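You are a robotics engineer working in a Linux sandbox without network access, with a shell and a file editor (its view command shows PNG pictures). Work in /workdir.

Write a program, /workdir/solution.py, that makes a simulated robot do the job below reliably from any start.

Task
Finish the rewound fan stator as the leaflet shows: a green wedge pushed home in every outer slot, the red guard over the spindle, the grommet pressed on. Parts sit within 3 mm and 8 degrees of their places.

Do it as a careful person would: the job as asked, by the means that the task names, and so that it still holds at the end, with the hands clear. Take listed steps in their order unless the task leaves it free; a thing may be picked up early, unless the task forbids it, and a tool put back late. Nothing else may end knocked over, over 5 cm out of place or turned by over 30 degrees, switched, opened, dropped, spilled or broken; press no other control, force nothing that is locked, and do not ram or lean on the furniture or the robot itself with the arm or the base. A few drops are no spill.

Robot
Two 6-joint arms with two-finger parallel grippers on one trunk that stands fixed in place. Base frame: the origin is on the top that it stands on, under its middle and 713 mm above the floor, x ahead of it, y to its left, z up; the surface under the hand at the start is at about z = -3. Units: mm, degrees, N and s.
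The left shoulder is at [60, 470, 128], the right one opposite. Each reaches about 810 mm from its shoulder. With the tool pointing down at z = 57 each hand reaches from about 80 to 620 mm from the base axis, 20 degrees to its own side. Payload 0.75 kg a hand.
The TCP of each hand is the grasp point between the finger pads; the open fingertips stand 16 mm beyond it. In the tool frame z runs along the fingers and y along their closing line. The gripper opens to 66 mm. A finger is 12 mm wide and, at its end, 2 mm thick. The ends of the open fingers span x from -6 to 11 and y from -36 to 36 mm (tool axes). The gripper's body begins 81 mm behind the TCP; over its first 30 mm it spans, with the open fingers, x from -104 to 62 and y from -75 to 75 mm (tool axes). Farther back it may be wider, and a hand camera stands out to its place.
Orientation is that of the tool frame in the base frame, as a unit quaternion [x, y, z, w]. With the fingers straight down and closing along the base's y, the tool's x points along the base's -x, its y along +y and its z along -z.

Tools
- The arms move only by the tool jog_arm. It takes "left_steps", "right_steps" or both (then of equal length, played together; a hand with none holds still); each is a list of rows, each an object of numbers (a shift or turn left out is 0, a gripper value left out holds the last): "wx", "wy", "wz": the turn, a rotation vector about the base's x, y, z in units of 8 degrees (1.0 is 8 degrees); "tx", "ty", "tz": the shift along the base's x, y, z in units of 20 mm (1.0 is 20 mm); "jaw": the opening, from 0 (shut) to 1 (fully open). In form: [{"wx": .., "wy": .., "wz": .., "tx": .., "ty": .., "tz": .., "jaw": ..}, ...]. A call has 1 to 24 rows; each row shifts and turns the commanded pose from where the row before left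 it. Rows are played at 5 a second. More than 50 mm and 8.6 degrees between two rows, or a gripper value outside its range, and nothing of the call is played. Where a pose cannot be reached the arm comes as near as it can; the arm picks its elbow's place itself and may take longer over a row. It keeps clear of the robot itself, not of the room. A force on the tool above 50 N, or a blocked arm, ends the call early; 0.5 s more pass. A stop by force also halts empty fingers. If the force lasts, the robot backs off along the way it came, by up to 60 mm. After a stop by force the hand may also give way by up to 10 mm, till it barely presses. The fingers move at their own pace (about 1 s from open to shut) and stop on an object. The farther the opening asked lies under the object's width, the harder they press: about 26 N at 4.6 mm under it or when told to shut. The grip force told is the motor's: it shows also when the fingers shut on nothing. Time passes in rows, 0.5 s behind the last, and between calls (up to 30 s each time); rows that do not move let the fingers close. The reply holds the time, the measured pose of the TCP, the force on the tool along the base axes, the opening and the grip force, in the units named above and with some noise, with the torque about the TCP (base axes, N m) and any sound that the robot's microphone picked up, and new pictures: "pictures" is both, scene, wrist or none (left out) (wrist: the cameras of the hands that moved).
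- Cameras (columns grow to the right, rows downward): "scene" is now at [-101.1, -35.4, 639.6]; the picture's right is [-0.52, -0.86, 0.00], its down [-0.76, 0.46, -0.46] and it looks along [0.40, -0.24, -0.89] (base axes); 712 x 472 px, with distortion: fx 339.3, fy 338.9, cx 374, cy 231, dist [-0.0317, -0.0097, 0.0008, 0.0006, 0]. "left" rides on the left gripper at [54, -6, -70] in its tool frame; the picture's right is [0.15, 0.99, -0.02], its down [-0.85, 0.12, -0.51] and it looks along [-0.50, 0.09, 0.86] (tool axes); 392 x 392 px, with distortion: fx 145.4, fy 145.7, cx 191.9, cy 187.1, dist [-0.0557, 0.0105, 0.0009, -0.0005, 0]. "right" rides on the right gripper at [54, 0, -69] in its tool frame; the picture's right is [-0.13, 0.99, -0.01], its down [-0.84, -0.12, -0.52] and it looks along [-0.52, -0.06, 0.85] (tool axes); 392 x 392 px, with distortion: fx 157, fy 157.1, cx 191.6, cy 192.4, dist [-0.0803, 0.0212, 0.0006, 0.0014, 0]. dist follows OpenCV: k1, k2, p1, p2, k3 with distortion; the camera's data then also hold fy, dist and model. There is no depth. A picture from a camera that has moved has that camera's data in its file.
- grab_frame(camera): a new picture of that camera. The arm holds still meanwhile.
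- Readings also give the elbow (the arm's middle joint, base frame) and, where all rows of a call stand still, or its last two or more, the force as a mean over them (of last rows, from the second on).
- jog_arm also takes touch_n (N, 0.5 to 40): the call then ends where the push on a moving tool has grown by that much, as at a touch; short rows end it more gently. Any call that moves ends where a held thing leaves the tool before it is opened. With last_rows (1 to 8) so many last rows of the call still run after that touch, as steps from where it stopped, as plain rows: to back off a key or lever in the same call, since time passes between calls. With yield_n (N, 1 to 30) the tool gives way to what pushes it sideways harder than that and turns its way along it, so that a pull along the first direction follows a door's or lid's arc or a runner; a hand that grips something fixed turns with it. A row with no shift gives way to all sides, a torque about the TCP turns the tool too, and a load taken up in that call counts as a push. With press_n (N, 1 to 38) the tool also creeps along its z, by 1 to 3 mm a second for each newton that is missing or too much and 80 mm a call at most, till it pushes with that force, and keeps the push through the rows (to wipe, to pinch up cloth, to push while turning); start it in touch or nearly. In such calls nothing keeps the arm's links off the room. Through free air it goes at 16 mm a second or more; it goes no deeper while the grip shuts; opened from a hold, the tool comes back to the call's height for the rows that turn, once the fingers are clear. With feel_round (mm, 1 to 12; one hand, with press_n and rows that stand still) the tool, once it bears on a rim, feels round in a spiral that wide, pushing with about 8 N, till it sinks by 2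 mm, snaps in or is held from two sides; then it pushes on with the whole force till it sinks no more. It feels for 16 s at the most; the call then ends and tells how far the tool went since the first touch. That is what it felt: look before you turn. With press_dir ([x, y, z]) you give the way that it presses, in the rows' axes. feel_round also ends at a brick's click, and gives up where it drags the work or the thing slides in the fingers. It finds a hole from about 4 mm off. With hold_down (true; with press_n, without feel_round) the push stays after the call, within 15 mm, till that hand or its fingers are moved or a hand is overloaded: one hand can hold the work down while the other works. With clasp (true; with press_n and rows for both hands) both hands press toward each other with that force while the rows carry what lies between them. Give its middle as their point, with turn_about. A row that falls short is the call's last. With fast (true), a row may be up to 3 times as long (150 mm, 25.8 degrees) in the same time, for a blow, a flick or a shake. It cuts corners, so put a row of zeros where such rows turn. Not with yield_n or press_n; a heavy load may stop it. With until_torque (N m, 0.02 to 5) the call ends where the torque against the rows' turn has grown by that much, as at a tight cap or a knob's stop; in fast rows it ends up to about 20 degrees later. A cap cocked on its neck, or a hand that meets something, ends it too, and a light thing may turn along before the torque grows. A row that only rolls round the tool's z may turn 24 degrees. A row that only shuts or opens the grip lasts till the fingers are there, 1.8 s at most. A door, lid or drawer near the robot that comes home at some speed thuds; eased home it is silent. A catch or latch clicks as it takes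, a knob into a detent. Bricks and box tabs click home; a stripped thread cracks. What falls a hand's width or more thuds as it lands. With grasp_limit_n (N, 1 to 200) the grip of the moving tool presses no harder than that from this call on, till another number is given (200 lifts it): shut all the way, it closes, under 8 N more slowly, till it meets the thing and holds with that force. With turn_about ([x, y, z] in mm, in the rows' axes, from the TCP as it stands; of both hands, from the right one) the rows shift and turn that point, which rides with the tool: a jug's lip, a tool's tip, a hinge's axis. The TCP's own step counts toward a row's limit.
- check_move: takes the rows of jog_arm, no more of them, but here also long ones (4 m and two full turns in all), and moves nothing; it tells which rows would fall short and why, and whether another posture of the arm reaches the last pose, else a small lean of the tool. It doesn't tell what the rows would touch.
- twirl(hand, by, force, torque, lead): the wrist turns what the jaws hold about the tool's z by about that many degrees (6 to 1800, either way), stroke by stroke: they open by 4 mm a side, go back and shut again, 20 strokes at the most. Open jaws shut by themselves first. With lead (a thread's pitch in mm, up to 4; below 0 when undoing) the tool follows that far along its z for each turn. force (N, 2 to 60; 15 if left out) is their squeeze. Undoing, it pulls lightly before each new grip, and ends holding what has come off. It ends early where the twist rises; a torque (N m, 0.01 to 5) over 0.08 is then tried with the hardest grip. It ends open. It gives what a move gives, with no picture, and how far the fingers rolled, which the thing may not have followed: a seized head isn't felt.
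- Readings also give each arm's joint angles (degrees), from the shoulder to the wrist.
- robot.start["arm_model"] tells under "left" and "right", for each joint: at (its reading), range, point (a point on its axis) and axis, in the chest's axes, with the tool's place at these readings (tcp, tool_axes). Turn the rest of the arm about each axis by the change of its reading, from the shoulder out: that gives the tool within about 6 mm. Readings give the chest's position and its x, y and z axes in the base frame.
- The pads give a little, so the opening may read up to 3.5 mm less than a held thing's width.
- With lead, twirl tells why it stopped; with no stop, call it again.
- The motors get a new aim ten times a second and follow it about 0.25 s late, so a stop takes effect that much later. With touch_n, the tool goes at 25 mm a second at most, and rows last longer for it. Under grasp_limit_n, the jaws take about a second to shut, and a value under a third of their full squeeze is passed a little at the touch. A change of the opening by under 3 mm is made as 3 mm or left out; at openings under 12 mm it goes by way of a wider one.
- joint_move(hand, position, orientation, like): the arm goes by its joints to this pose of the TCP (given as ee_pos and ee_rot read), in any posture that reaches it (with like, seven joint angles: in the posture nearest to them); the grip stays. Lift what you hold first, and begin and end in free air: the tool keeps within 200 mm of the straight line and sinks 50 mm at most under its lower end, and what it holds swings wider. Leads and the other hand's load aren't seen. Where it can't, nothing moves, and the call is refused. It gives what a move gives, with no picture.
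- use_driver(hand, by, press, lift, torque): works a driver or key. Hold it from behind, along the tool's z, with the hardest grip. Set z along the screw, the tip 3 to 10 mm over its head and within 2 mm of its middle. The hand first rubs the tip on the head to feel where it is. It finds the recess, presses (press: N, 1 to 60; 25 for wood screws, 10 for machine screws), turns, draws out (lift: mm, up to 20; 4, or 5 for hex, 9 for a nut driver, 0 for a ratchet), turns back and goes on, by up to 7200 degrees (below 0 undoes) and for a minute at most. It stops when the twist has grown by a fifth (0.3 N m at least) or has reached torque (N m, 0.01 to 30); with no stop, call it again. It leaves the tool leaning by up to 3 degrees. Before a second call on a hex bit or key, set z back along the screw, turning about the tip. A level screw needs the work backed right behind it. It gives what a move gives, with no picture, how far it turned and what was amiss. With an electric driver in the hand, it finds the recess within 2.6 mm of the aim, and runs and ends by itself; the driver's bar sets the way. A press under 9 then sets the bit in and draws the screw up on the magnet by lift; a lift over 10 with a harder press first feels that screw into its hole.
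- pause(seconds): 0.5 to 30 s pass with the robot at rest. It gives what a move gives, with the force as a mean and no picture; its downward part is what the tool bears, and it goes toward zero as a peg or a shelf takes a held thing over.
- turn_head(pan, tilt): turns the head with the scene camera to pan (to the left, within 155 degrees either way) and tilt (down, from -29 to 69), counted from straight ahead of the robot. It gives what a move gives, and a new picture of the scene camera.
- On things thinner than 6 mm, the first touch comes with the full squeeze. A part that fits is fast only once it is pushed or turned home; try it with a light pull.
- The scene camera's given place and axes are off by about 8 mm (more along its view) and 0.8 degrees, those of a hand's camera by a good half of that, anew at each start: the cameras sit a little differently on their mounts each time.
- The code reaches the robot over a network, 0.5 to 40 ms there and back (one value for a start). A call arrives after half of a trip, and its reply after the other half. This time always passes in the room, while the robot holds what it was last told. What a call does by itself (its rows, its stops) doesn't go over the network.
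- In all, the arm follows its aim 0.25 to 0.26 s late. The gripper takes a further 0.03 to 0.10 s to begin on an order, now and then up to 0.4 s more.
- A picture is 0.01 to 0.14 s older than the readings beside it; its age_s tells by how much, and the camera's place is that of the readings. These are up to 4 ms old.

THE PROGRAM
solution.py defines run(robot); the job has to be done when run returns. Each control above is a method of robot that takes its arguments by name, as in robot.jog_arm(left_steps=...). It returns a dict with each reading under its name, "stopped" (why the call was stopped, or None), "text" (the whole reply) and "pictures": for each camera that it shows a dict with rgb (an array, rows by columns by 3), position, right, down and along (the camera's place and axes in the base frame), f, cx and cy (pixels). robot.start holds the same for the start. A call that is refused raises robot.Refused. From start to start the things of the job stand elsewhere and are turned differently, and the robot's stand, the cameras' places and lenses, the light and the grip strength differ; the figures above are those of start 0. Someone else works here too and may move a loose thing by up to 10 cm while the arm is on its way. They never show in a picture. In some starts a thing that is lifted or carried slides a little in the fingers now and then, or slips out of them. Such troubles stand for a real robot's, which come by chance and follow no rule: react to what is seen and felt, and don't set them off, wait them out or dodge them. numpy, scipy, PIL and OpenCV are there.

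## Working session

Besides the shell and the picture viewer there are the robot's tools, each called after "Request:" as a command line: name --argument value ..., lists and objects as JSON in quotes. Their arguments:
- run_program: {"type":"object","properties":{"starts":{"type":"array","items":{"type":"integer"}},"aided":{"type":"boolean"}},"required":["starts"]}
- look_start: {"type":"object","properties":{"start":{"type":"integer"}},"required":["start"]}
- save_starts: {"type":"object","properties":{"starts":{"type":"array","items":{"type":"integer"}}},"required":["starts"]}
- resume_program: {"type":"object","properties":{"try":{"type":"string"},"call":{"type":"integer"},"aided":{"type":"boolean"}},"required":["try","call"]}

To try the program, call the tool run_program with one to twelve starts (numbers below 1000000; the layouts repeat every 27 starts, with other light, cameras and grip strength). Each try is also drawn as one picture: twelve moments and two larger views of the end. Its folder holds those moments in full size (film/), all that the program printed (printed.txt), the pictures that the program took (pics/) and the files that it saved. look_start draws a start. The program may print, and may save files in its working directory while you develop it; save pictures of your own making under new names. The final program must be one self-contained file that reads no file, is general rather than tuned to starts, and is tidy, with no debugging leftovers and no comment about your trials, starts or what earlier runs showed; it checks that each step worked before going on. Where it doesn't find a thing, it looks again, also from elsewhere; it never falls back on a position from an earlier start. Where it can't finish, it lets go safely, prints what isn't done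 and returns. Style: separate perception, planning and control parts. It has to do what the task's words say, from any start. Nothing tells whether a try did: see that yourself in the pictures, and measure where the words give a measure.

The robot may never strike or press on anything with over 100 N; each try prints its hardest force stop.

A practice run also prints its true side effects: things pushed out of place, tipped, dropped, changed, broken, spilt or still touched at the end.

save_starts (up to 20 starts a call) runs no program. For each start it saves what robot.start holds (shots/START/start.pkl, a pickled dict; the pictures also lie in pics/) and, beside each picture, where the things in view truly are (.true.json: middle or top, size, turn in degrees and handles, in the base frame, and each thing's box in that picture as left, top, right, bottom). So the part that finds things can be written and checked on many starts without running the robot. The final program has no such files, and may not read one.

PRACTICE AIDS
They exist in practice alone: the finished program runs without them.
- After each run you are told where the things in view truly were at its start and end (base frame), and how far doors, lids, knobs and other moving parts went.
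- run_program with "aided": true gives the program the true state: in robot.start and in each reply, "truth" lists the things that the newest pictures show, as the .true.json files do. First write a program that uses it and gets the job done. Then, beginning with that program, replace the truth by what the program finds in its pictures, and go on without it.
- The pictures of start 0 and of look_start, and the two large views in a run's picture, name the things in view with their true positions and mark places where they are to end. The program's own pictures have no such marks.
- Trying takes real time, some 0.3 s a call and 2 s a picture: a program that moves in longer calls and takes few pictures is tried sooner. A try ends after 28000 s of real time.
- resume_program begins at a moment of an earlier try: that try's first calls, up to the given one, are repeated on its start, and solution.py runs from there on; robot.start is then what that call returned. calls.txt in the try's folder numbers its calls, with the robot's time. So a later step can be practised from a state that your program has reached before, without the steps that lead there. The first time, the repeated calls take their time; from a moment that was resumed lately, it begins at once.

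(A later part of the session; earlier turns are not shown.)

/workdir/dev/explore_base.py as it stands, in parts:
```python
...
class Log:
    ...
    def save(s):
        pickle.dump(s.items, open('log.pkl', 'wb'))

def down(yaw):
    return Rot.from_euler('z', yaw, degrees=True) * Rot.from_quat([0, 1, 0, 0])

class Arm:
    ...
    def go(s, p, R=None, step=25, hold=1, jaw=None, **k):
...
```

```bash
cd /workdir; cut -c1-220 runs/004_start0/printed.txt; ls runs/004_start0 runs/004_start0/pics | head -70 | tr '\n' ' '
```

```text
1 cmd [ 260. -169.  220.] err [-2.9 -2.5 -0.4] [-0.57  0.23  0.  ] F [-5.1, -8.4, -3.7] op 66.1 None
time_s: 2.4
left_ee_pos: [396.5, 470.0, 291.9]
left_ee_rot: [0.003, 1.0, 0.002, -0.005]
left_wrist_force: [2.1, 0.2, 3.3]
left_ft_torque: [0.02, 0.26, 0.03]
left_opening: 66.1
left_grip_force: 0.1
left_joint angles: [0.1, -2.8, 0.0, 81.1, -0.2, 102.4, -0.3]
left_elbow: [105.1, 469.9, 430.9]
right_ee_pos: [257.1, -171.5, 219.6]
right_ee_rot: [0.0, 1.0, -0.005, -0.002]
right_wrist_force: [-5.1, -8.4, -3.7]
right_ft_torque: [-0.19, 0.24, 0.05]
right_opening: 66.1
right_grip_force: 0.0
right_joint angles: [56.7, 0.1, 0.0, 91.5, -0.2, 89.0, 56.6]
right_elbow: [93.1, -419.8, 427.8]
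right joints allow a turn about the tool's z of: [110.0, -230.0]
chest position: [-0.0, -0.0, 128.1]
chest axes: [[1.0, 0.0, 0.0], [0.0, 1.0, 0.0], [0.0, 0.0, 1.0]]
head pan, tilt: [-31.1, 62.4]
dict_keys(['stopped', 'text', 'time_s', 'left_ee_pos', 'left_ee_rot', 'left_wrist_force', 'left_ft_torque', 'left_opening', 'left_grip_force', 'left_joint angles', 'left_elbow', 'right_ee_pos', 'right_ee_rot', 'right_wri
2 cmd [ 280. -169.  135.] err [-2.2  0.6  5.6] [ 0.11 -0.34  0.  ] F [0.8, 1.6, 5.5] op 66.1 None
3 cmd [ 280. -169.  135.] err [-2.5  0.1  3.5] [ 0.11 -0.34  0.  ] F [-0.4, 0.6, 2.3] op 0.0 None
4 cmd [ 290. -227.  135.] err [-1.2  0.6 -4.8] [-1.03  0.69  0.11] F [7.0, 9.1, 2.1] op 13.0 None
5 cmd [ 290. -227.   90.] err [-1.8 -0.4  4.4] [ 0.34 -0.46  0.11] F [0.6, 1.8, 5.1] op 13.0 None
6 cmd [ 290. -227.   70.] err [-0.6  1.   5. ] [ 0.34 -0.46  0.11] F [1.3, 1.1, 4.7] op 13.0 None
7 cmd [ 290. -269.   70.] err [-2.8  6.3  1. ] [0.34 0.23 0.34] F [7.0, 13.2, 4.0] op 34.2 None
8 cmd [ 330. -269.   70.] err [-8.   3.1  0.5] [0.6  0.57 0.17] F [-11.3, -2.1, -2.1] op 33.8 None
9 cmd [ 330. -269.  135.] err [-3.6 -1.1 -9.4] [-0.64  1.63 -0.08] F [-0.5, 1.6, -7.2] op 32.9 None
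10 cmd [ 180. -169.  135.] err [-2.6 -3.9 -2.5] [-0.69 -0.11  0.11] F [-0.1, -6.0, -4.4] op 66.1 None
11 cmd [ 180. -169.   50.] err [-1.4 -0.3  6.1] [ 0.23 -0.46  0.23] F [0.2, 1.8, 4.5] op 66.1 None
12 cmd [ 205. -169.   40.] err [-5.2 -3.4  2.2] [-0.57 -0.11  0.  ] F [-5.3, -7.2, 0.7] op 66.1 None
13 cmd [ 200. -169.  135.] err [-1.7 -3.1 -9.5] [-1.83  0.34  0.11] F [0.6, -0.1, -7.7] op 66.1 None
14 cmd [ 390. -169.  135.] err [-3.5 -3.1 -0.5] [-0.34 -0.11  0.  ] F [-10.7, -7.7, -3.7] op 66.1 None
15 cmd [ 380. -169.   50.] err [ 0.3 -1.7  5. ] [ 0.   -0.46  0.11] F [1.9, 0.0, 5.8] op 66.1 None
16 cmd [ 380. -169.  140.] err [ -3.3  -2.2 -17.4] [-1.72  1.37  0.11] F [0.0, 0.2, -6.8] op 66.1 None
17 cmd [270. -40. 140.] err [-0.5 -4.3  1. ] [-0.34 -0.11  0.11] F [-6.3, -13.2, -4.2] op 66.1 None
18 cmd [254. -68.  70.] err [ -0.5  -3.9 -12.7] [-1.75  0.45 -0.32] F [6.1, 11.7, -1.0] op 16.9 None
19 cmd [254. -68. 140.] err [  0.   -2.3 -17.2] [-2.34  0.64 -0.32] F [0.2, -0.6, -6.8] op 16.9 None
20 cmd [290.  40.  90.] err [-1.6 -3.6 -2.4] [-0.02  0.26 -0.25] F [-9.1, -19.4, -3.2] op 66.1 None
21 cmd [254. -68. 150.] err [ -3.2   1.3 -12.5] [-1.66  0.69  0.38] F [6.5, 13.2, 1.7] op 66.1 None
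22 cmd [ 280. -300.  150.] err [-0.9  1.3 -1.7] [-0.8   0.69  0.  ] F [7.0, 7.3, 1.3] op 66.1 None
23 cmd [ 335. -384.   55.] err [-0.3  0.1  7.7] [ 0.11 -0.57  0.11] F [1.6, 1.6, 5.2] op 66.1 None
24 cmd [ 335. -384.  150.] err [-1.9 -1.8 -5.5] [-0.57  1.26  0.  ] F [0.6, 0.3, -6.6] op 66.1 None
taken dict_keys(['stopped', 'text', 'taken', 'truth', 'pictures', 'tag'])
{'stopped': None, 'text': 'right hand would fall short: row 1 (row 1: the arm is stretched; short by 192.0 mm and 0.0 degrees; no clear posture reaches the last pose from here)', 'right hand would fall short': 'row 1 (ro
runs/004_start0: calls.txt film film.png log.pkl pics printed.txt solution.py  runs/004_start0/pics: 000_left.json 000_left.png 000_right.json 000_right.png 000_scene.json 000_scene.png 001_right.json 001_right.png 001_scene.json 001_scene.png 002_right.json 002_right.png 003_right.json 003_right.png 006_right.json 006_right.png 007_right.json 007_right.png 009_right.json 009_right.png 013_right.json 013_right.png 014_right.json 014_right.png 014_scene.json 014_scene.png 017_right.json 017_right.png 017_scene.json 017_scene.png 019_right.json 019_right.png 020_right.json 020_right.png 023_right.json 023_right.png 026_right.json 026_right.png 027_right.json 027_right.png 030_right.json 030_right.png 
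```

View /workdir/runs/004_start0/film.png

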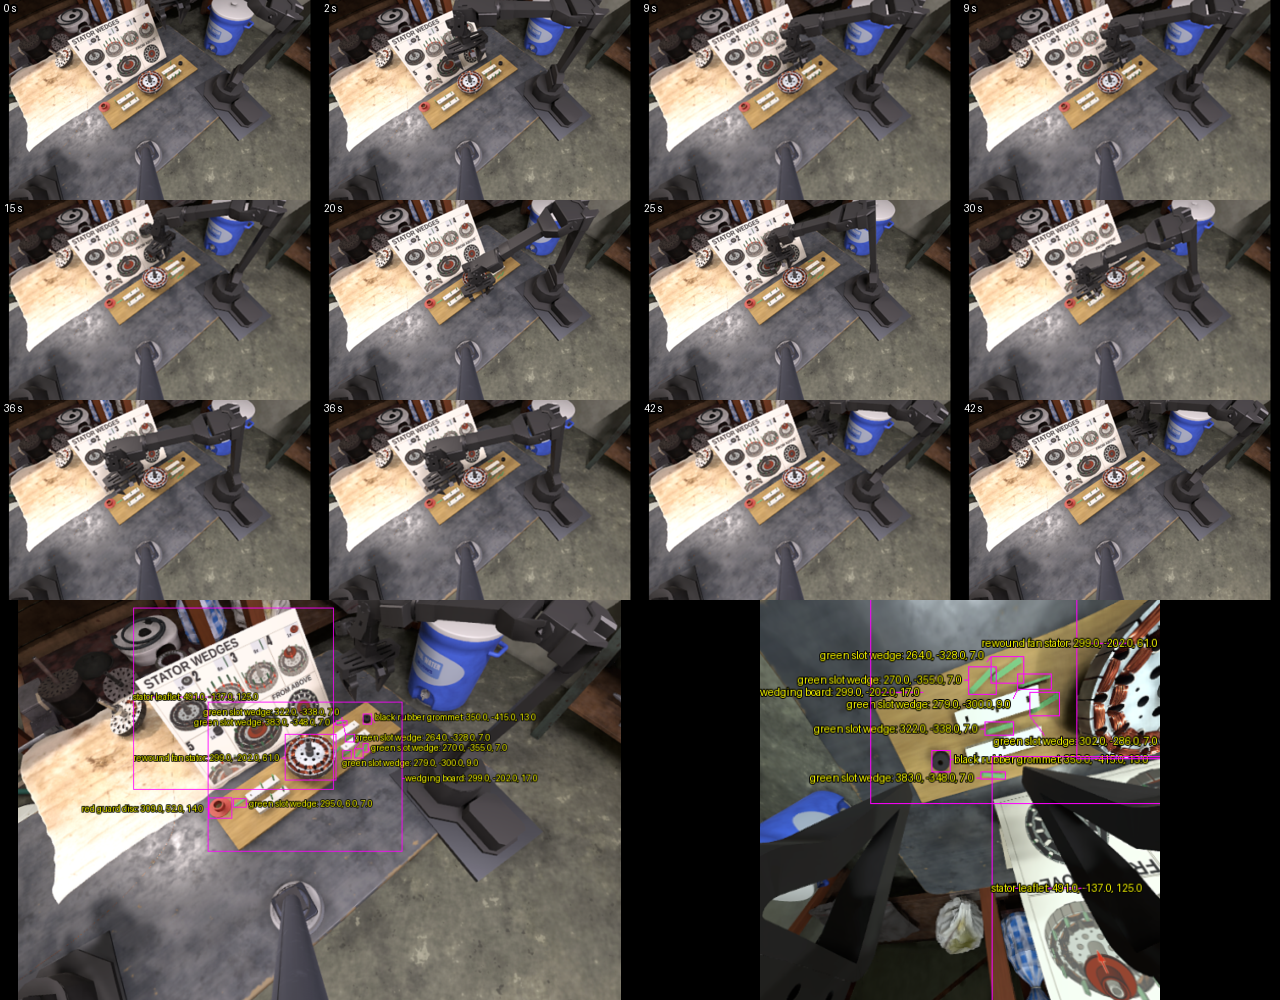

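```bash
cd /workdir; cat > dev/mont.py <<'E'
import sys
from PIL import Image, ImageDraw
# usage: mont.py out cols scale files... (file may have :x0,y0,x1,y1)
out,cols,sc=sys.argv[1],int(sys.argv[2]),float(sys.argv[3]); ims=[]
for f in sys.argv[4:]:
    box=None
    if ':' in f: f,b=f.split(':'); box=tuple(map(int,b.split(',')))
    im=Image.open(f).convert('RGB')
    if box: im=im.crop(box)
    im=im.resize((int(im.width*sc),int(im.height*sc)),Image.BICUBIC); ImageDraw.Draw(im).text((2,2),f.split('/')[-1],fill=(255,255,0)); ims.append(im)
w=max(i.width for i in ims);h=max(i.height for i in ims)
W=Image.new('RGB',(w*cols,h*((len(ims)+cols-1)//cols)))
for i,im in enumerate(ims): W.paste(im,((i%cols)*w,(i//cols)*h))
W.save(out)
E
P=runs/004_start0/pics; python3 dev/mont.py dev/m.png 2 1.9 $P/002_right.png $P/003_right.png $P/007_right.png $P/009_right.png; python3 dev/mont.py dev/m2.png 2 1.9 $P/014_right.png $P/017_right.png $P/020_right.png $P/023_right.png
```

```text
(no output)
```

View /workdir/dev/m.png

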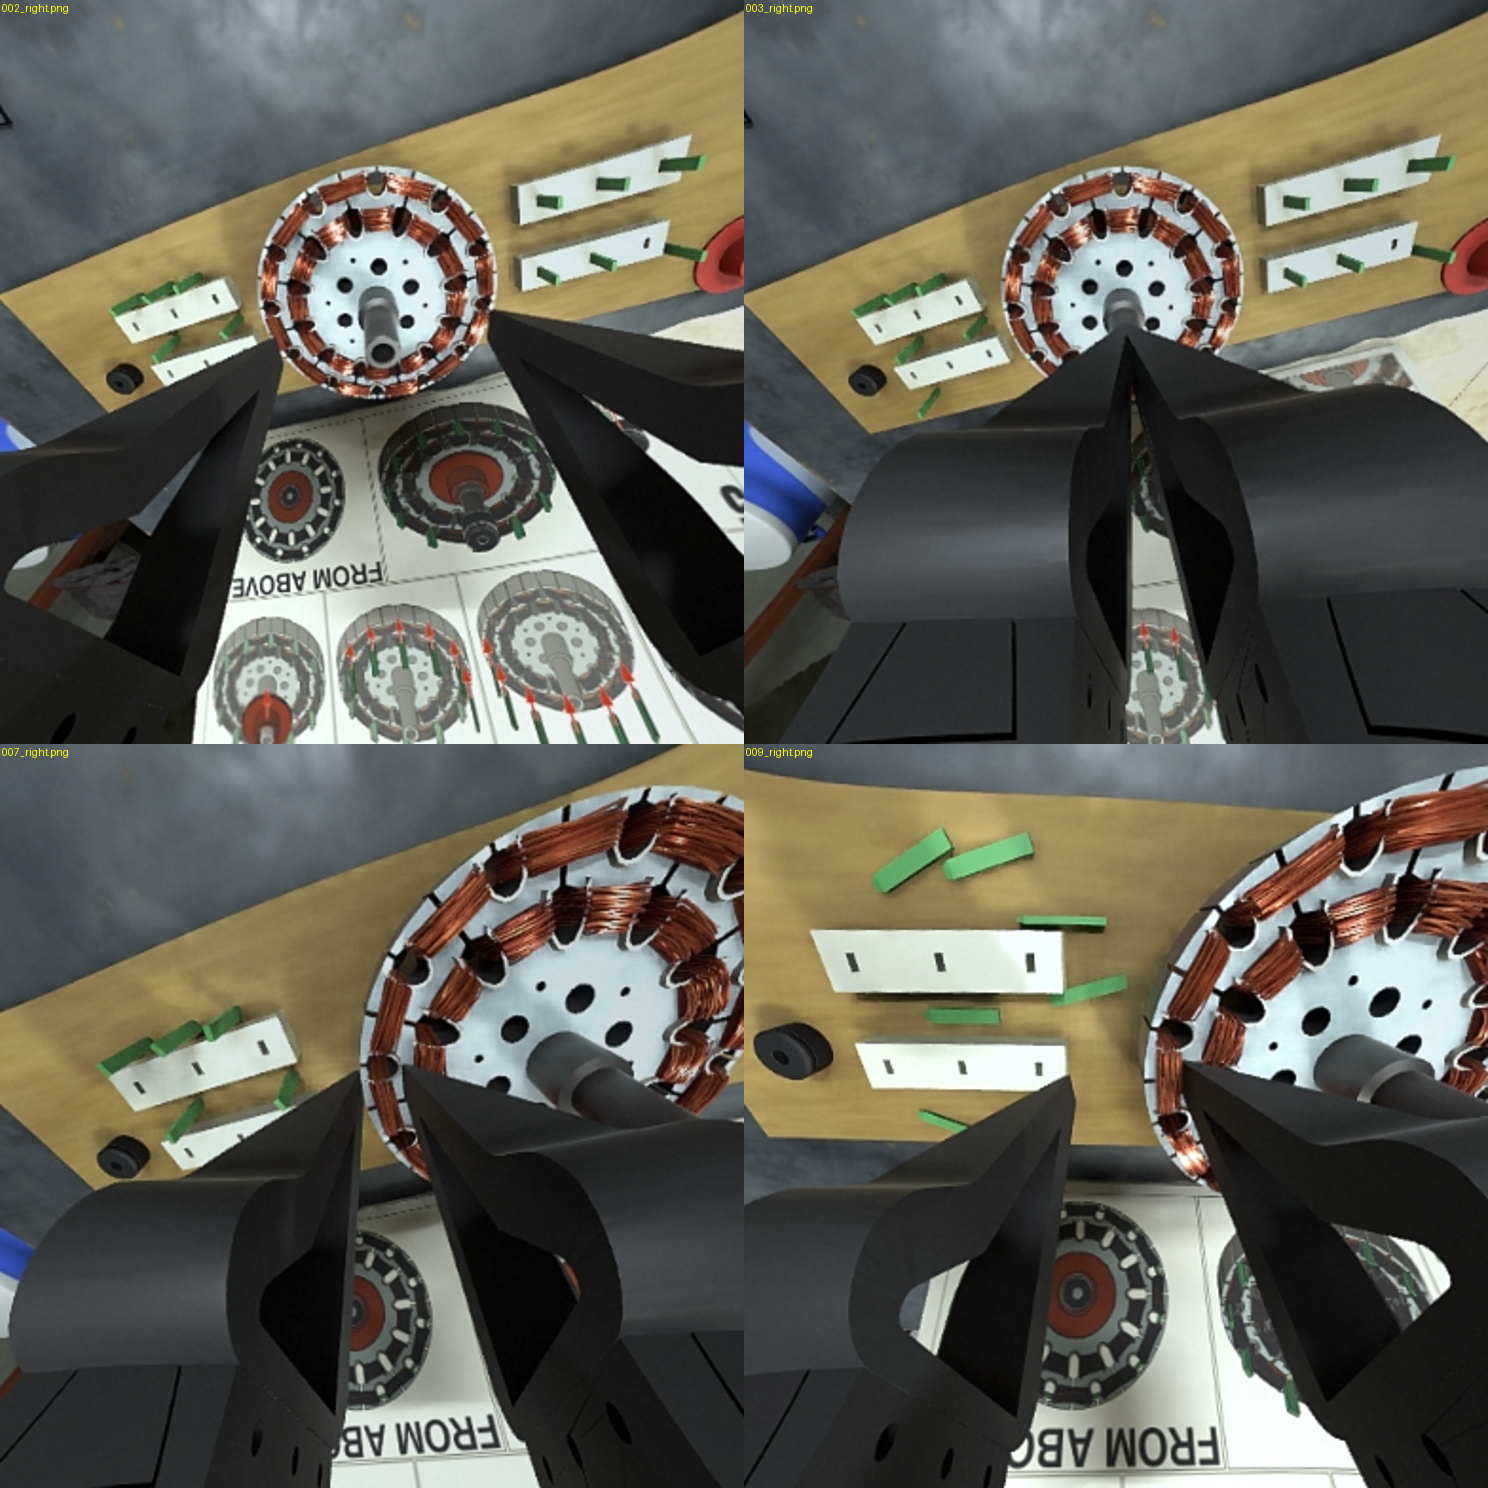

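View /workdir/dev/m2.png

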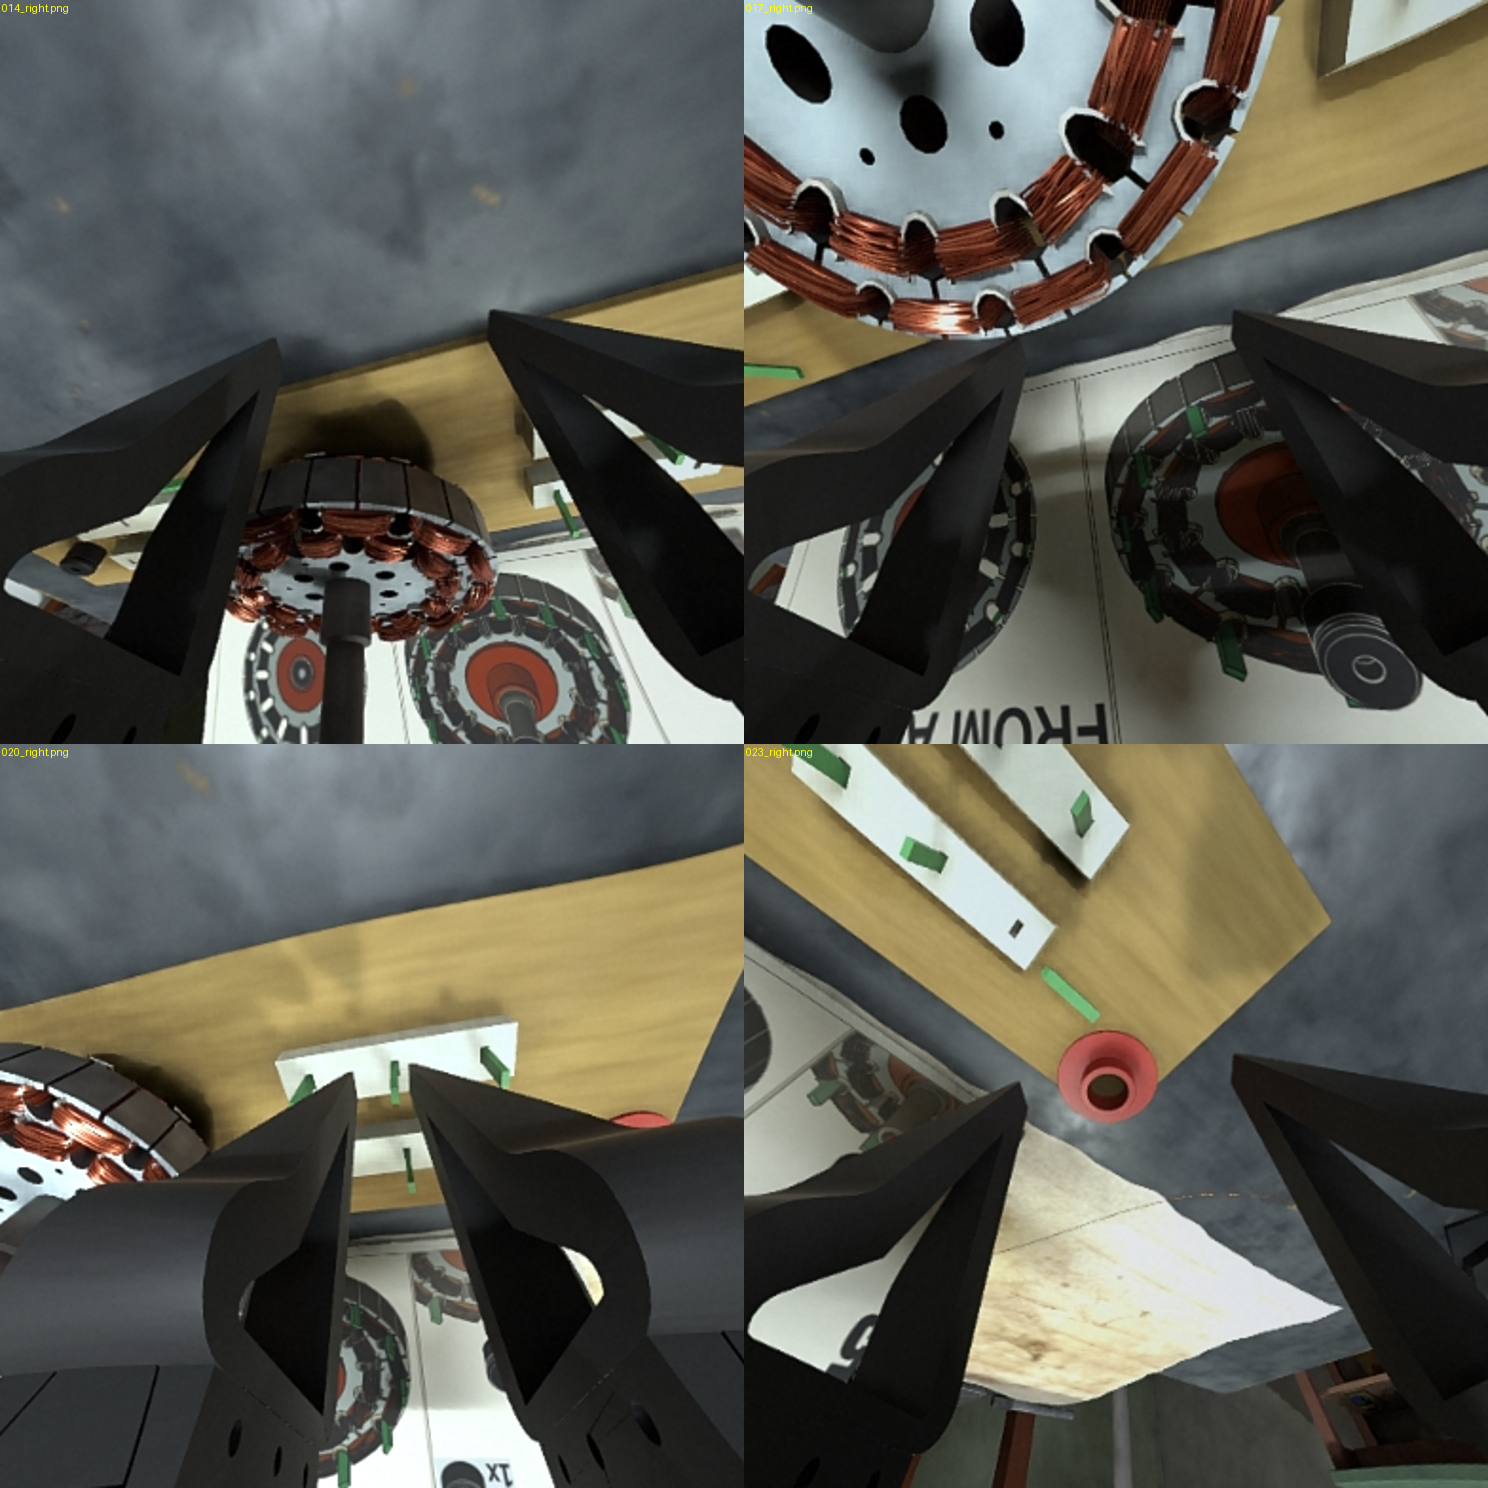

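```bash
cd /workdir; cat > dev/kin.py <<'E'
import numpy as np
from scipy.spatial.transform import Rotation as Rot
J6=[0,1,3,4,5,6]
def rodr(v):
    th=np.linalg.norm(v)
    if th<1e-12: return np.eye(3)
    k=v/th; K=np.array([[0,-k[2],k[1]],[k[2],0,-k[0]],[-k[1],k[0],0]])
    return np.eye(3)+np.sin(th)*K+(1-np.cos(th))*K@K
class Kin:
    def __init__(s,start,side='right'):
        m=start['arm_model'][side]; s.side=side
        ch=np.array(start['chest position'])
        s.q0=np.radians(np.array(m['at'])[J6]); s.pt=np.array(m['point'])[J6]+ch
        ax=np.array(m['axis'])[J6]; s.ax=ax/np.linalg.norm(ax,axis=1)[:,None]
        s.p0=np.array(m['tcp'])+ch; s.R0=Rot.from_matrix(np.array(m['tool_axes']).T).as_matrix()
        Rq=Rot.from_quat(start[side+'_ee_rot']).as_matrix()
        s.alt=(np.abs(s.R0-Rq).max(),np.abs(s.R0.T-Rq).max())
        if s.alt[1]<s.alt[0]: s.R0=s.R0.T
    def chain(s,q):
        R=np.eye(3);t=np.zeros(3);A=[];P=[]
        for a,p,d in zip(s.ax,s.pt,q-s.q0):
            A.append(R@a);P.append(R@p+t)
            Rj=rodr(a*d); t=t+R@(p-Rj@p); R=R@Rj
        return R@s.p0+t,R@s.R0,np.array(A),np.array(P)
    def fk(s,q): return s.chain(q)[:2]
    def jac(s,q):
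        p,R,A,P=s.chain(q); return np.vstack([np.cross(A,p-P).T,A.T])
    def ik(s,p,R,q):
        q=q.copy()
        for _ in range(40):
            p1,R1=s.fk(q); e=np.r_[p-p1,Rot.from_matrix(R@R1.T).as_rotvec()]
            d=np.linalg.solve(s.jac(q),e); q+=d*min(1,0.3/max(np.abs(d).max(),1e-9))
            if np.abs(d).max()<1e-7: break
        return q
    def joints(s,o):
        qr=np.radians(np.array(o[s.side+'_joint angles'])[J6]); p,R=s.fk(qr); J=s.jac(qr)
        e=np.r_[np.array(o[s.side+'_ee_pos'])-p,(Rot.from_quat(o[s.side+'_ee_rot'])*Rot.from_matrix(R).inv()).as_rotvec()]
        W=np.r_[[1/0.08]*3,[1/0.0007]*3]
        A=np.vstack([J*W[:,None],np.eye(6)/0.001]); d=np.linalg.lstsq(A,np.r_[e*W,np.zeros(6)],rcond=None)[0]
        s.e=e
        return qr+d
    def tau(s,o):
        q=s.joints(o); J=s.jac(q); J[:3]/=1000
        return J.T@np.r_[o[s.side+'_wrist_force'],o[s.side+'_ft_torque']]
E
cat > dev/a1.py <<'E'
import pickle,sys; sys.path.insert(0,'dev')
from kin import *
np.set_printoptions(precision=2,suppress=True,linewidth=200)
L=pickle.load(open('runs/004_start0/log.pkl','rb'))
K=Kin(L[0][2]); print(K.alt)
for i,(n,k,o) in enumerate(L):
    if 'cmd' in o:
        q=K.joints(o); qc=K.ik(o['cmd'][0],Rot.from_quat(o['cmd'][1]).as_matrix(),q)
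        print(i,K.e[:3],np.degrees(q-qc),K.tau(o))
E
python3 dev/a1.py; cat runs/004_start0/calls.txt | head -5 | cut -c1-200
```

```text
(np.float64(0.001800420920883783), np.float64(0.013800204924771714))
1 [-0.08 -0.22 -0.37] [ 0.26 -0.27  0.4  -0.17  0.5   0.26] [-0.08  0.72  3.44  0.03  2.24 -0.05]
2 [-0.01 -0.2  -0.06] [ 0.45 -0.59 -0.36 -0.23  0.7   0.52] [ 0.07 -1.73 -1.79  0.09 -0.06  0.04]
3 [ 0.12 -0.11  0.35] [ 0.43 -0.61  0.09 -0.22  0.24  0.47] [ 0.23 -0.64 -0.53  0.13  0.16  0.02]
4 [0.14 0.33 0.55] [ 0.34  0.97 -0.17 -0.22  0.39  0.29] [ 0.38 -0.37 -3.69  0.14 -1.97 -0.  ]
5 [-0.23 -0.08 -0.61] [ 0.25 -0.98  0.27 -0.14  0.16  0.23] [ 0.3  -1.44 -1.64  0.08 -0.04 -0.03]
6 [-0.25  0.01 -0.45] [ 0.26 -0.77 -0.11 -0.14  0.32  0.24] [-0.05 -1.33 -1.49 -0.07 -0.01 -0.01]
7 [ 0.09 -0.53 -0.2 ] [ 1.    0.21 -0.48  0.44  0.2   0.45] [ 1.56 -1.85 -5.88  0.88 -2.62 -0.01]
8 [0.44 0.04 0.07] [ 0.79 -0.75  0.87  0.91 -0.02  0.16] [1.74 1.01 3.89 0.86 1.77 0.02]
9 [ 0.02  0.04 -0.26] [-0.06  1.04  0.67  0.48  0.02 -0.13] [ 0.45  2.1   1.52  0.38 -0.45  0.08]
10 [-0.22 -0.03 -0.23] [ 0.38 -0.29  0.83 -0.36  0.07  0.39] [-0.65  1.06  2.6  -0.34  0.79 -0.02]
11 [ 0.35  0.07 -0.03] [ 0.41 -1.03 -0.07 -0.4   0.74  0.41] [ 0.13 -1.3  -1.48  0.16 -0.07  0.02]
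12 [0.02 0.09 0.16] [ 0.74 -0.85  0.65 -0.37  0.66  0.94] [0.5  0.78 3.4  0.35 2.   0.07]
13 [-0.22  0.15 -0.15] [ 0.3   1.1   0.65 -0.45  0.05  0.33] [-0.18  2.28  1.82 -0.08 -0.33 -0.01]
14 [-0.16  0.07 -0.28] [ 0.15 -0.76  1.24 -0.33 -0.3   0.21] [0.66 1.31 4.26 0.22 2.37 0.01]
15 [ 0.24 -0.29 -0.25] [-0.07 -0.76  0.18 -0.3   0.27 -0.06] [-0.53 -2.39 -1.78 -0.29 -0.03 -0.04]
16 [-0.19  0.66 -0.04] [ 0.22  1.46  1.24 -0.3  -0.49  0.15] [ 0.09  2.66  1.59 -0.02 -0.38 -0.03]
17 [-0.01 -0.14 -0.31] [-0.07 -0.66  0.86 -0.25  0.1  -0.14] [-0.07  1.5   4.4   0.04  2.62 -0.01]
18 [-0.26 -0.26  0.02] [-0.01  1.42  0.36 -0.36  0.03  0.44] [-0.16 -0.27 -3.75 -0.04 -2.42 -0.  ]
19 [ 0.04  0.08 -0.05] [ 0.06  1.89  0.49 -0.43 -0.01  0.45] [-0.18  2.74  1.77  0.01 -0.24 -0.02]
20 [-0.21 -0.05  0.14] [-0.1  -1.13  2.56  0.26 -1.28  0.14] [0.12 2.42 5.18 0.12 4.05 0.06]
21 [-0.17  0.35 -0.28] [ 0.49  1.64 -0.05 -0.1   0.25  0.12] [-0.1  -0.5  -4.09 -0.01 -2.81 -0.  ]
22 [-0.1   0.36 -0.76] [ 0.46  0.79 -0.43 -0.2   0.68  0.5 ] [ 0.37  0.13 -2.94  0.31 -1.71  0.03]
23 [-0.18  0.29 -0.2 ] [ 0.09 -1.34 -0.23 -0.1   0.97  0.05] [ 0.32 -1.32 -1.73  0.11 -0.1  -0.02]
24 [ 0.21  0.11 -0.12] [-0.15  0.79  0.31 -0.13  0.31 -0.14] [ 0.04  1.63  1.4  -0.06 -0.43 -0.01]
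1 2.4 s jog_arm
2 3.9 s jog_arm
3 6.5 s jog_arm
4 8.6 s jog_arm
5 9.7 s jog_arm
```

```bash
cd /workdir; cat dev/explore_base.py dev/kin.py > solution.py; cat >> solution.py <<'E'

def run(robot):
    r = Log(robot)
    try:
        a = Arm(r); K = Kin(robot.start)
        r.tag='go'
        o = a.go([150, -150, 200], down(0))
        o = a.go([150, -130, 80], down(0))
        r.tag='creep'
        for t in [0.5,0.5,1,1,2,4,8,16]:
            o=r.pause(seconds=t); o['cmd']=(a.p.copy(),a.R.as_quat())
        q0 = K.ik(a.p, a.R.as_matrix(), K.joints(o))
        seq = np.r_[np.arange(1,9), np.arange(7,-9,-1), np.arange(-7,1)]*0.3
        for j in range(6):
            r.tag=f'j{j}'
            for d in seq:
                q=q0.copy(); q[j]+=np.radians(d); p,R=K.fk(q); a.go(p,Rot.from_matrix(R),hold=0)
        p0=a.p.copy()
        for j in range(3):
            r.tag=f'x{j}'
            for d in seq:
                a.go(p0+np.eye(3)[j]*d/0.3*1.5,hold=0)
        r.tag='creep2'
        a.go(p0+[0,0,50],hold=0)
        for t in [0.5,0.5,1,1,2,4,8,16]:
            o=r.pause(seconds=t); o['cmd']=(a.p.copy(),a.R.as_quat())
        r.tag='creep3'
        a.go(p0+[0,50,50],hold=0)
        for t in range(8): a.go(a.p,hold=1)
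    finally:
        r.save()
E
```

```text
(no output)
```

Request:
run_program --starts '[0]'

```text
start 0: the program ran to its end; ended at 303 s after 316 calls; force stops 0; side effects: none; picture: runs/005_start0/film.png
truly, at the start (base frame, mm): red guard disc middle [307.0, 82.0, 14.0], turned -140.0 degrees; black rubber grommet middle [335.0, -384.0, 13.0], turned -68.0 degrees; green slot wedge middle [254.0, -68.0, 23.0], turned -82.0 degrees; green slot wedge middle [250.0, -35.0, 23.0], turned 96.0 degrees; green slot wedge middle [245.0, -1.0, 23.0], turned 98.0 degrees; green slot wedge middle [297.0, -63.0, 23.0], turned -82.0 degrees; green slot wedge middle [292.0, -29.0, 23.0], turned 96.0 degrees; green slot wedge middle [293.0, 22.0, 23.0], turned 96.0 degrees; rewound fan stator middle [290.0, -169.0, 61.0], turned -82.0 degrees; stator leaflet middle [491.0, -137.0, 125.0], turned -82.0 degrees; wedging board middle [290.0, -169.0, 17.0], turned -82.0 degrees
truly, at the end (base frame, mm): red guard disc middle [307.0, 82.0, 14.0], turned -140.0 degrees; black rubber grommet middle [335.0, -384.0, 13.0], turned -68.0 degrees; green slot wedge middle [254.0, -68.0, 23.0], turned -82.0 degrees; green slot wedge middle [250.0, -35.0, 23.0], turned 96.0 degrees; green slot wedge middle [245.0, -1.0, 23.0], turned 98.0 degrees; green slot wedge middle [297.0, -63.0, 23.0], turned -82.0 degrees; green slot wedge middle [292.0, -29.0, 23.0], turned 96.0 degrees; green slot wedge middle [293.0, 22.0, 23.0], turned 96.0 degrees; rewound fan stator middle [290.0, -169.0, 61.0], turned -82.0 degrees; wedging board middle [290.0, -169.0, 17.0], turned -82.0 degrees; stator leaflet middle [491.0, -137.0, 125.0], turned -82.0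 degrees
3 -0.69 -0.11] F [0.5, 1.7, 4.4] op 66.1 None
285 cmd [ 150.  -130.    75.5] err [-0.6 -1.2  4.2] [ 0.23 -0.69 -0.11] F [0.9, 1.8, 4.2] op 66.1 None
286 cmd [ 150. -130.   74.] err [-0.5 -0.9  4.1] [ 0.11 -0.57 -0.11] F [0.1, -0.6, 4.6] op 66.1 None
287 cmd [ 150.  -130.    72.5] err [-0.6 -1.   4.6] [ 0.23 -0.57 -0.11] F [0.2, 0.1, 4.6] op 66.1 None
288 cmd [ 150. -130.   71.] err [-0.4 -0.2  5.1] [ 0.23 -0.69 -0.11] F [0.5, 2.3, 4.7] op 66.1 None
289 cmd [ 150.  -130.    69.5] err [-0.5 -0.4  4.7] [ 0.34 -0.69 -0.11] F [0.7, 1.2, 4.8] op 66.1 None
290 cmd [ 150. -130.   68.] err [-0.6 -0.7  5.2] [ 0.23 -0.69  0.  ] F [0.0, 1.8, 5.3] op 66.1 None
291 cmd [ 150.  -130.    69.5] err [-0.6 -0.7  3.7] [ 0.23 -0.69  0.  ] F [-0.7, 2.5, 3.6] op 66.1 None
292 cmd [ 150. -130.   71.] err [-0.6 -0.7  2.2] [ 0.23 -0.69 -0.11] F [0.5, 0.6, 1.9] op 66.1 None
293 cmd [ 150.  -130.    72.5] err [-0.5 -1.4  0.8] [-0.   -0.57 -0.11] F [-0.6, -1.6, -0.2] op 66.1 None
294 cmd [ 150. -130.   74.] err [-1.2 -2.8 -1. ] [-0.46 -0.46 -0.11] F [-1.9, -3.9, -2.2] op 66.1 None
295 cmd [ 150.  -130.    75.5] err [-1.1 -3.5 -2.4] [-0.57 -0.46 -0.11] F [-1.5, -5.8, -2.6] op 66.1 None
296 cmd [ 150. -130.   77.] err [-1.4 -5.  -3.8] [-1.03 -0.34 -0.11] F [-0.9, -4.5, -4.2] op 66.1 None
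297 cmd [ 150.  -130.    78.5] err [-1.3 -4.3 -4.2] [-1.03 -0.34 -0.11] F [-1.0, -5.1, -5.1] op 66.1 None
298 cmd [ 150. -130.   80.] err [-1.4 -4.8 -5.7] [-1.15 -0.34 -0.11] F [-0.1, -3.4, -4.8] op 66.1 None
299 cmd [ 150. -130.  130.] err [ -0.9  -2.8 -10.3] [-1.95 -0.23 -0.23] F [-0.2, 0.3, -7.0] op 66.1 None
308 cmd [150. -80. 130.] err [-1.5 -4.4  0.2] [-0.34 -0.57 -0.11] F [-2.2, -9.0, -3.2] op 66.1 None
309 cmd [150. -80. 130.] err [-1.8 -3.5  0.4] [-0.34 -0.57 -0.11] F [-1.4, -10.7, -3.6] op 66.1 None
310 cmd [150. -80. 130.] err [-1.8 -3.5  0.4] [-0.34 -0.57 -0.11] F [-1.2, -11.4, -4.0] op 66.1 None
311 cmd [150. -80. 130.] err [-1.8 -3.5  0.5] [-0.34 -0.57 -0.11] F [-1.3, -11.1, -3.2] op 66.1 None
312 cmd [150. -80. 130.] err [-1.8 -3.5  0.5] [-0.34 -0.57 -0.11] F [-1.5, -11.3, -2.4] op 66.1 None
313 cmd [150. -80. 130.] err [-1.8 -3.5  0.5] [-0.34 -0.57 -0.11] F [-2.6, -11.1, -3.1] op 66.1 None
314 cmd [150. -80. 130.] err [-1.8 -3.5  0.5] [-0.34 -0.57 -0.11] F [-1.7, -10.7, -3.5] op 66.1 None
315 cmd [150. -80. 130.] err [-1.8 -3.5  0.5] [-0.34 -0.57 -0.11] F [-1.7, -11.3, -2.4] op 66.1 None
316 cmd [150. -80. 130.] err [-1.8 -3.5  0.5] [-0.34 -0.57 -0.11] F [-2.6, -10.5, -3.6] op 66.1 None
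```

```bash
cd /workdir; python3 -c "import matplotlib; print(matplotlib.__version__)"; python3 -c "import cv2,scipy,numpy;print(cv2.__version__,scipy.__version__,numpy.__version__)"; cat > dev/a1.py <<'E'
import pickle,sys; sys.path.insert(0,'dev')
from kin import *
np.set_printoptions(precision=2,suppress=True,linewidth=200)
L=pickle.load(open('runs/005_start0/log.pkl','rb'))
K=Kin(L[0][2]); q0=None
for i,(n,k,o) in enumerate(L):
    if 'cmd' in o and i>=2:
        q=K.joints(o); qc=K.ik(o['cmd'][0],Rot.from_quat(o['cmd'][1]).as_matrix(),q)
        if q0 is None: q0=qc
        if o['tag'] in sys.argv[1:] and (i%2==0 or 'creep' in o['tag']): print(i,o['tag'],o['time_s'],np.degrees(qc-q0)[np.abs(qc-q0).argmax()].round(1),np.degrees(q-q0),np.array(o['right_ee_pos'])-o['cmd'][0])
E
python3 dev/a1.py go creep creep2 j0 j1 j4 j5
```

```text
4.12.0 1.16.1 2.3.5
2 go 4.7 0.0 [ 0.22 -1.    0.09 -0.52  0.47  0.55] [-0.1 -1.4  5.7]
3 creep 5.7 0.0 [ 0.22 -1.02  0.11 -0.52  0.44  0.55] [-0.1 -1.4  5.7]
4 creep 6.8 0.0 [ 0.22 -1.02  0.11 -0.52  0.44  0.55] [-0.1 -1.4  5.7]
5 creep 8.3 0.0 [ 0.21 -1.03  0.12 -0.52  0.44  0.55] [-0.1 -1.5  5.7]
6 creep 9.8 0.0 [ 0.21 -1.03  0.12 -0.52  0.44  0.55] [-0.1 -1.5  5.7]
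7 creep 12.3 0.0 [ 0.21 -1.03  0.12 -0.52  0.44  0.55] [-0.1 -1.5  5.7]
8 creep 16.9 0.0 [ 0.21 -1.03  0.12 -0.52  0.44  0.55] [-0.1 -1.5  5.7]
9 creep 25.4 0.0 [ 0.21 -1.02  0.13 -0.52  0.43  0.55] [-0.1 -1.5  5.6]
10 creep 42.0 0.0 [ 0.21 -1.02  0.13 -0.52  0.43  0.55] [-0.1 -1.5  5.6]
12 j0 43.4 0.6 [ 0.75 -0.75  0.1  -0.49  0.44  0.52] [ 0.17 -1.62  4.1 ]
14 j0 44.9 1.2 [ 1.47 -0.75  0.13 -0.55  0.31  0.81] [-0.26 -1.21  4.  ]
16 j0 46.4 1.8 [ 2.03 -0.66  0.1  -0.6   0.23  0.81] [ 0.22 -0.96  3.6 ]
18 j0 47.9 2.4 [ 2.6  -0.61  0.13 -0.62  0.26  0.82] [ 0.42 -1.37  3.1 ]
20 j0 49.4 1.8 [ 2.49 -0.59  0.13 -0.73  0.23  0.74] [-2.18 -0.66  3.  ]
22 j0 50.9 1.2 [ 1.82 -0.58  0.08 -0.73  0.31  0.76] [-1.76 -0.71  3.2 ]
24 j0 52.3 0.6 [ 1.17 -0.56  0.22 -0.49  0.14  0.71] [-2.23 -0.82  2.4 ]
26 j0 53.8 0.0 [ 0.57 -0.55  0.25 -0.53  0.16  0.7 ] [-2.2 -1.1  2.2]
28 j0 55.3 -0.6 [-0.06 -0.53  0.29 -0.63  0.12  0.7 ] [-1.76 -1.24  1.9 ]
30 j0 56.8 -1.2 [-0.61 -0.54  0.28 -0.64  0.12  0.71] [-2.   -1.14  2.  ]
32 j0 58.3 -1.8 [-1.28 -0.55  0.27 -0.63  0.13  0.61] [-1.64 -1.21  2.1 ]
34 j0 59.8 -2.4 [-1.74 -0.57  0.28 -0.65  0.15  0.65] [-2.46 -1.03  2.2 ]
36 j0 61.2 -1.8 [-1.53 -0.58  0.33 -0.65  0.13  0.75] [-0.24 -2.01  2.  ]
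38 j0 62.7 -1.2 [-0.94 -0.54  0.3  -0.68  0.12  0.88] [-0.   -1.84  1.9 ]
40 j0 64.2 -0.6 [-0.32 -0.58  0.29 -0.73  0.14  0.93] [ 0.04 -1.84  2.2 ]
42 j0 65.7 0.0 [ 0.3  -0.53  0.29 -0.76  0.1   0.89] [ 0.1 -1.7  1.9]
44 j1 67.2 0.6 [ 0.3  -0.4   0.31 -0.74  0.16  0.56] [ 0.03 -1.59  4.68]
46 j1 68.7 1.2 [ 0.4   0.35  0.32 -0.72  0.24  0.62] [-0.72 -1.85  3.76]
48 j1 70.2 1.8 [ 0.37  0.83  0.34 -0.71  0.12  0.6 ] [-0.47 -1.47  4.42]
50 j1 71.6 2.4 [ 0.37  1.55  0.3  -0.68  0.14  0.59] [-0.51 -1.35  3.89]
52 j1 73.1 1.8 [ 0.35  1.53  0.34 -0.39  0.33  0.42] [-1.67 -2.67  0.12]
54 j1 74.6 1.2 [ 0.35  1.54  0.34 -0.41  0.33  0.35] [-1.72 -3.25 -3.54]
56 j1 76.3 0.6 [ 0.32  1.52  0.35 -0.45  0.45  0.34] [-1.67 -4.29 -7.12]
58 j1 77.8 0.0 [ 0.39  1.33  0.37 -0.63  0.44  0.47] [-1.7 -4.8 -9.8]
60 j1 79.2 -0.6 [ 0.37  0.71  0.36 -0.47  0.2   0.49] [-1.82 -3.67 -9.69]
62 j1 80.7 -1.2 [ 0.37 -0.14  0.32 -0.48  0.32  0.34] [-1.74 -3.5  -7.98]
64 j1 82.2 -1.8 [ 0.35 -0.36  0.3  -0.57  0.42  0.28] [ -1.44  -3.99 -10.27]
66 j1 83.7 -2.4 [ 0.31 -1.16  0.34 -0.59  0.4   0.37] [-1.14 -4.05 -9.27]
68 j1 85.2 -1.8 [ 0.35 -1.34  0.34 -0.79  0.13  0.49] [-0.44 -2.79 -4.47]
70 j1 86.7 -1.2 [ 0.34 -1.32  0.33 -0.61  0.23  0.39] [-0.84 -2.5  -0.78]
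72 j1 88.2 -0.6 [ 0.32 -1.32  0.32 -0.62  0.27  0.39] [-0.62 -2.17  2.91]
74 j1 89.6 -0.0 [ 0.35 -0.84  0.31 -0.61  0.27  0.4 ] [-0.8 -2.   3.7]
140 j4 138.7 0.6 [ 0.31 -0.49  0.3  -0.74  0.51  0.64] [ 0.14 -1.08  1.59]
142 j4 140.2 1.2 [ 0.32 -0.49  0.28 -0.76  1.06  0.65] [ 0.17 -0.86  1.66]
144 j4 141.7 1.8 [ 0.31 -0.5   0.29 -0.78  1.66  0.65] [ 0.31 -0.94  1.7 ]
146 j4 143.2 2.4 [ 0.31 -0.5   0.28 -0.71  2.21  0.62] [ 0.24 -0.62  1.72]
148 j4 144.7 1.8 [ 0.33 -0.51  0.31 -0.47  2.24  0.45] [-1.19 -2.74  1.7 ]
150 j4 146.2 1.2 [ 0.42 -0.5   0.3  -0.54  2.07  0.53] [-1.93 -4.06  1.76]
152 j4 147.7 0.6 [ 0.4  -0.48  0.32 -0.56  1.23  0.53] [-1.56 -3.38  1.49]
154 j4 149.2 -0.0 [ 0.36 -0.49  0.29 -0.59  0.69  0.41] [-1.3 -3.5  1.6]
156 j4 150.7 -0.6 [ 0.34 -0.48  0.29 -0.51  0.06  0.33] [-1.44 -3.32  1.59]
158 j4 152.2 -1.2 [ 0.32 -0.5   0.28 -0.46 -0.51  0.31] [-1.47 -3.34  1.76]
160 j4 153.8 -1.8 [ 0.21 -0.48  0.28 -0.52 -1.65  0.33] [-0.21 -1.76  1.6 ]
162 j4 155.3 -2.4 [ 0.23 -0.47  0.26 -0.68 -1.85  0.46] [-0.14 -3.08  1.63]
164 j4 156.8 -1.8 [ 0.28 -0.48  0.27 -0.76 -1.87  0.55] [ 0.29 -1.06  1.7 ]
166 j4 158.3 -1.2 [ 0.32 -0.48  0.26 -0.78 -1.26  0.58] [ 0.13 -1.04  1.76]
168 j4 159.8 -0.6 [ 0.32 -0.48  0.3  -0.76 -0.93  0.58] [ 0.26 -0.32  1.59]
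170 j4 161.3 0.0 [ 0.34 -0.47  0.29 -0.74 -0.08  0.58] [-0.1 -1.1  1.5]
172 j5 162.8 0.6 [ 0.34 -0.46  0.28 -0.57  0.27  0.97] [-0.9 -2.1  1.5]
174 j5 164.2 1.2 [ 0.33 -0.46  0.28 -0.55  0.27  1.72] [-0.9 -2.1  1.5]
176 j5 165.7 1.8 [ 0.33 -0.45  0.28 -0.56  0.27  2.09] [-0.8 -2.1  1.5]
178 j5 167.2 2.4 [ 0.31 -0.46  0.28 -0.6   0.28  2.89] [-0.6 -2.2  1.5]
180 j5 168.7 1.8 [ 0.33 -0.46  0.29 -0.67  0.26  2.7 ] [-0.5 -2.2  1.5]
182 j5 170.2 1.2 [ 0.37 -0.45  0.28 -0.52  0.27  1.88] [-1.2 -2.   1.5]
184 j5 171.7 0.6 [ 0.31 -0.44  0.27 -0.43  0.29  1.64] [-1.1 -2.   1.5]
186 j5 173.1 0.0 [ 0.33 -0.45  0.28 -0.55  0.31  0.92] [-0.9 -2.2  1.5]
188 j5 174.6 -0.6 [ 0.32 -0.45  0.27 -0.59  0.31  0.23] [-0.7 -2.2  1.5]
190 j5 176.1 -1.2 [ 0.33 -0.43  0.25 -0.64  0.37 -0.37] [-0.6 -2.3  1.5]
192 j5 177.6 -1.8 [ 0.33 -0.45  0.27 -0.43  0.32 -1.44] [-1.3 -2.1  1.5]
194 j5 179.1 -2.4 [ 0.35 -0.45  0.27 -0.45  0.32 -1.72] [-1.3 -2.1  1.5]
196 j5 180.6 -1.8 [ 0.34 -0.46  0.28 -0.55  0.31 -1.37] [-1.  -2.2  1.5]
198 j5 182.1 -1.2 [ 0.33 -0.46  0.28 -0.56  0.31 -0.79] [-0.9 -2.2  1.5]
200 j5 183.5 -0.6 [ 0.32 -0.45  0.28 -0.57  0.31 -0.32] [-0.8 -2.2  1.5]
202 j5 185.0 0.0 [ 0.31 -0.46  0.28 -0.61  0.31  0.59] [-0.6 -2.3  1.5]
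299 creep2 257.3 9.4 [ 0.39 -2.52 -5.04 -0.69  9.37  0.84] [ -0.9  -2.8 -10.3]
300 creep2 258.3 9.4 [ 0.38 -2.53 -5.13 -0.69  9.51  0.83] [-0.8 -2.8 -9.8]
301 creep2 259.4 9.4 [ 0.38 -2.53 -5.13 -0.69  9.51  0.83] [-0.8 -2.8 -9.8]
302 creep2 260.9 9.4 [ 0.38 -2.53 -5.13 -0.69  9.51  0.83] [-0.8 -2.8 -9.8]
303 creep2 262.4 9.4 [ 0.38 -2.52 -5.15 -0.69  9.5   0.84] [-0.8 -2.7 -9.8]
304 creep2 264.9 9.4 [ 0.35 -2.54 -5.16 -0.7   9.53  0.82] [-0.6 -2.8 -9.6]
305 creep2 269.5 9.4 [ 0.35 -2.54 -5.16 -0.7   9.53  0.82] [-0.6 -2.8 -9.6]
306 creep2 278.0 9.4 [ 0.35 -2.54 -5.16 -0.7   9.53  0.82] [-0.6 -2.8 -9.6]
307 creep2 294.5 9.4 [ 0.35 -2.55 -5.16 -0.7   9.54  0.82] [-0.6 -2.8 -9.5]Traceback (most recent call last):
  File "<string>", line 1, in <module>
    import matplotlib; print(matplotlib.__version__)
    ^^^^^^^^^^^^^^^^^
ModuleNotFoundError: No module named 'matplotlib'
```

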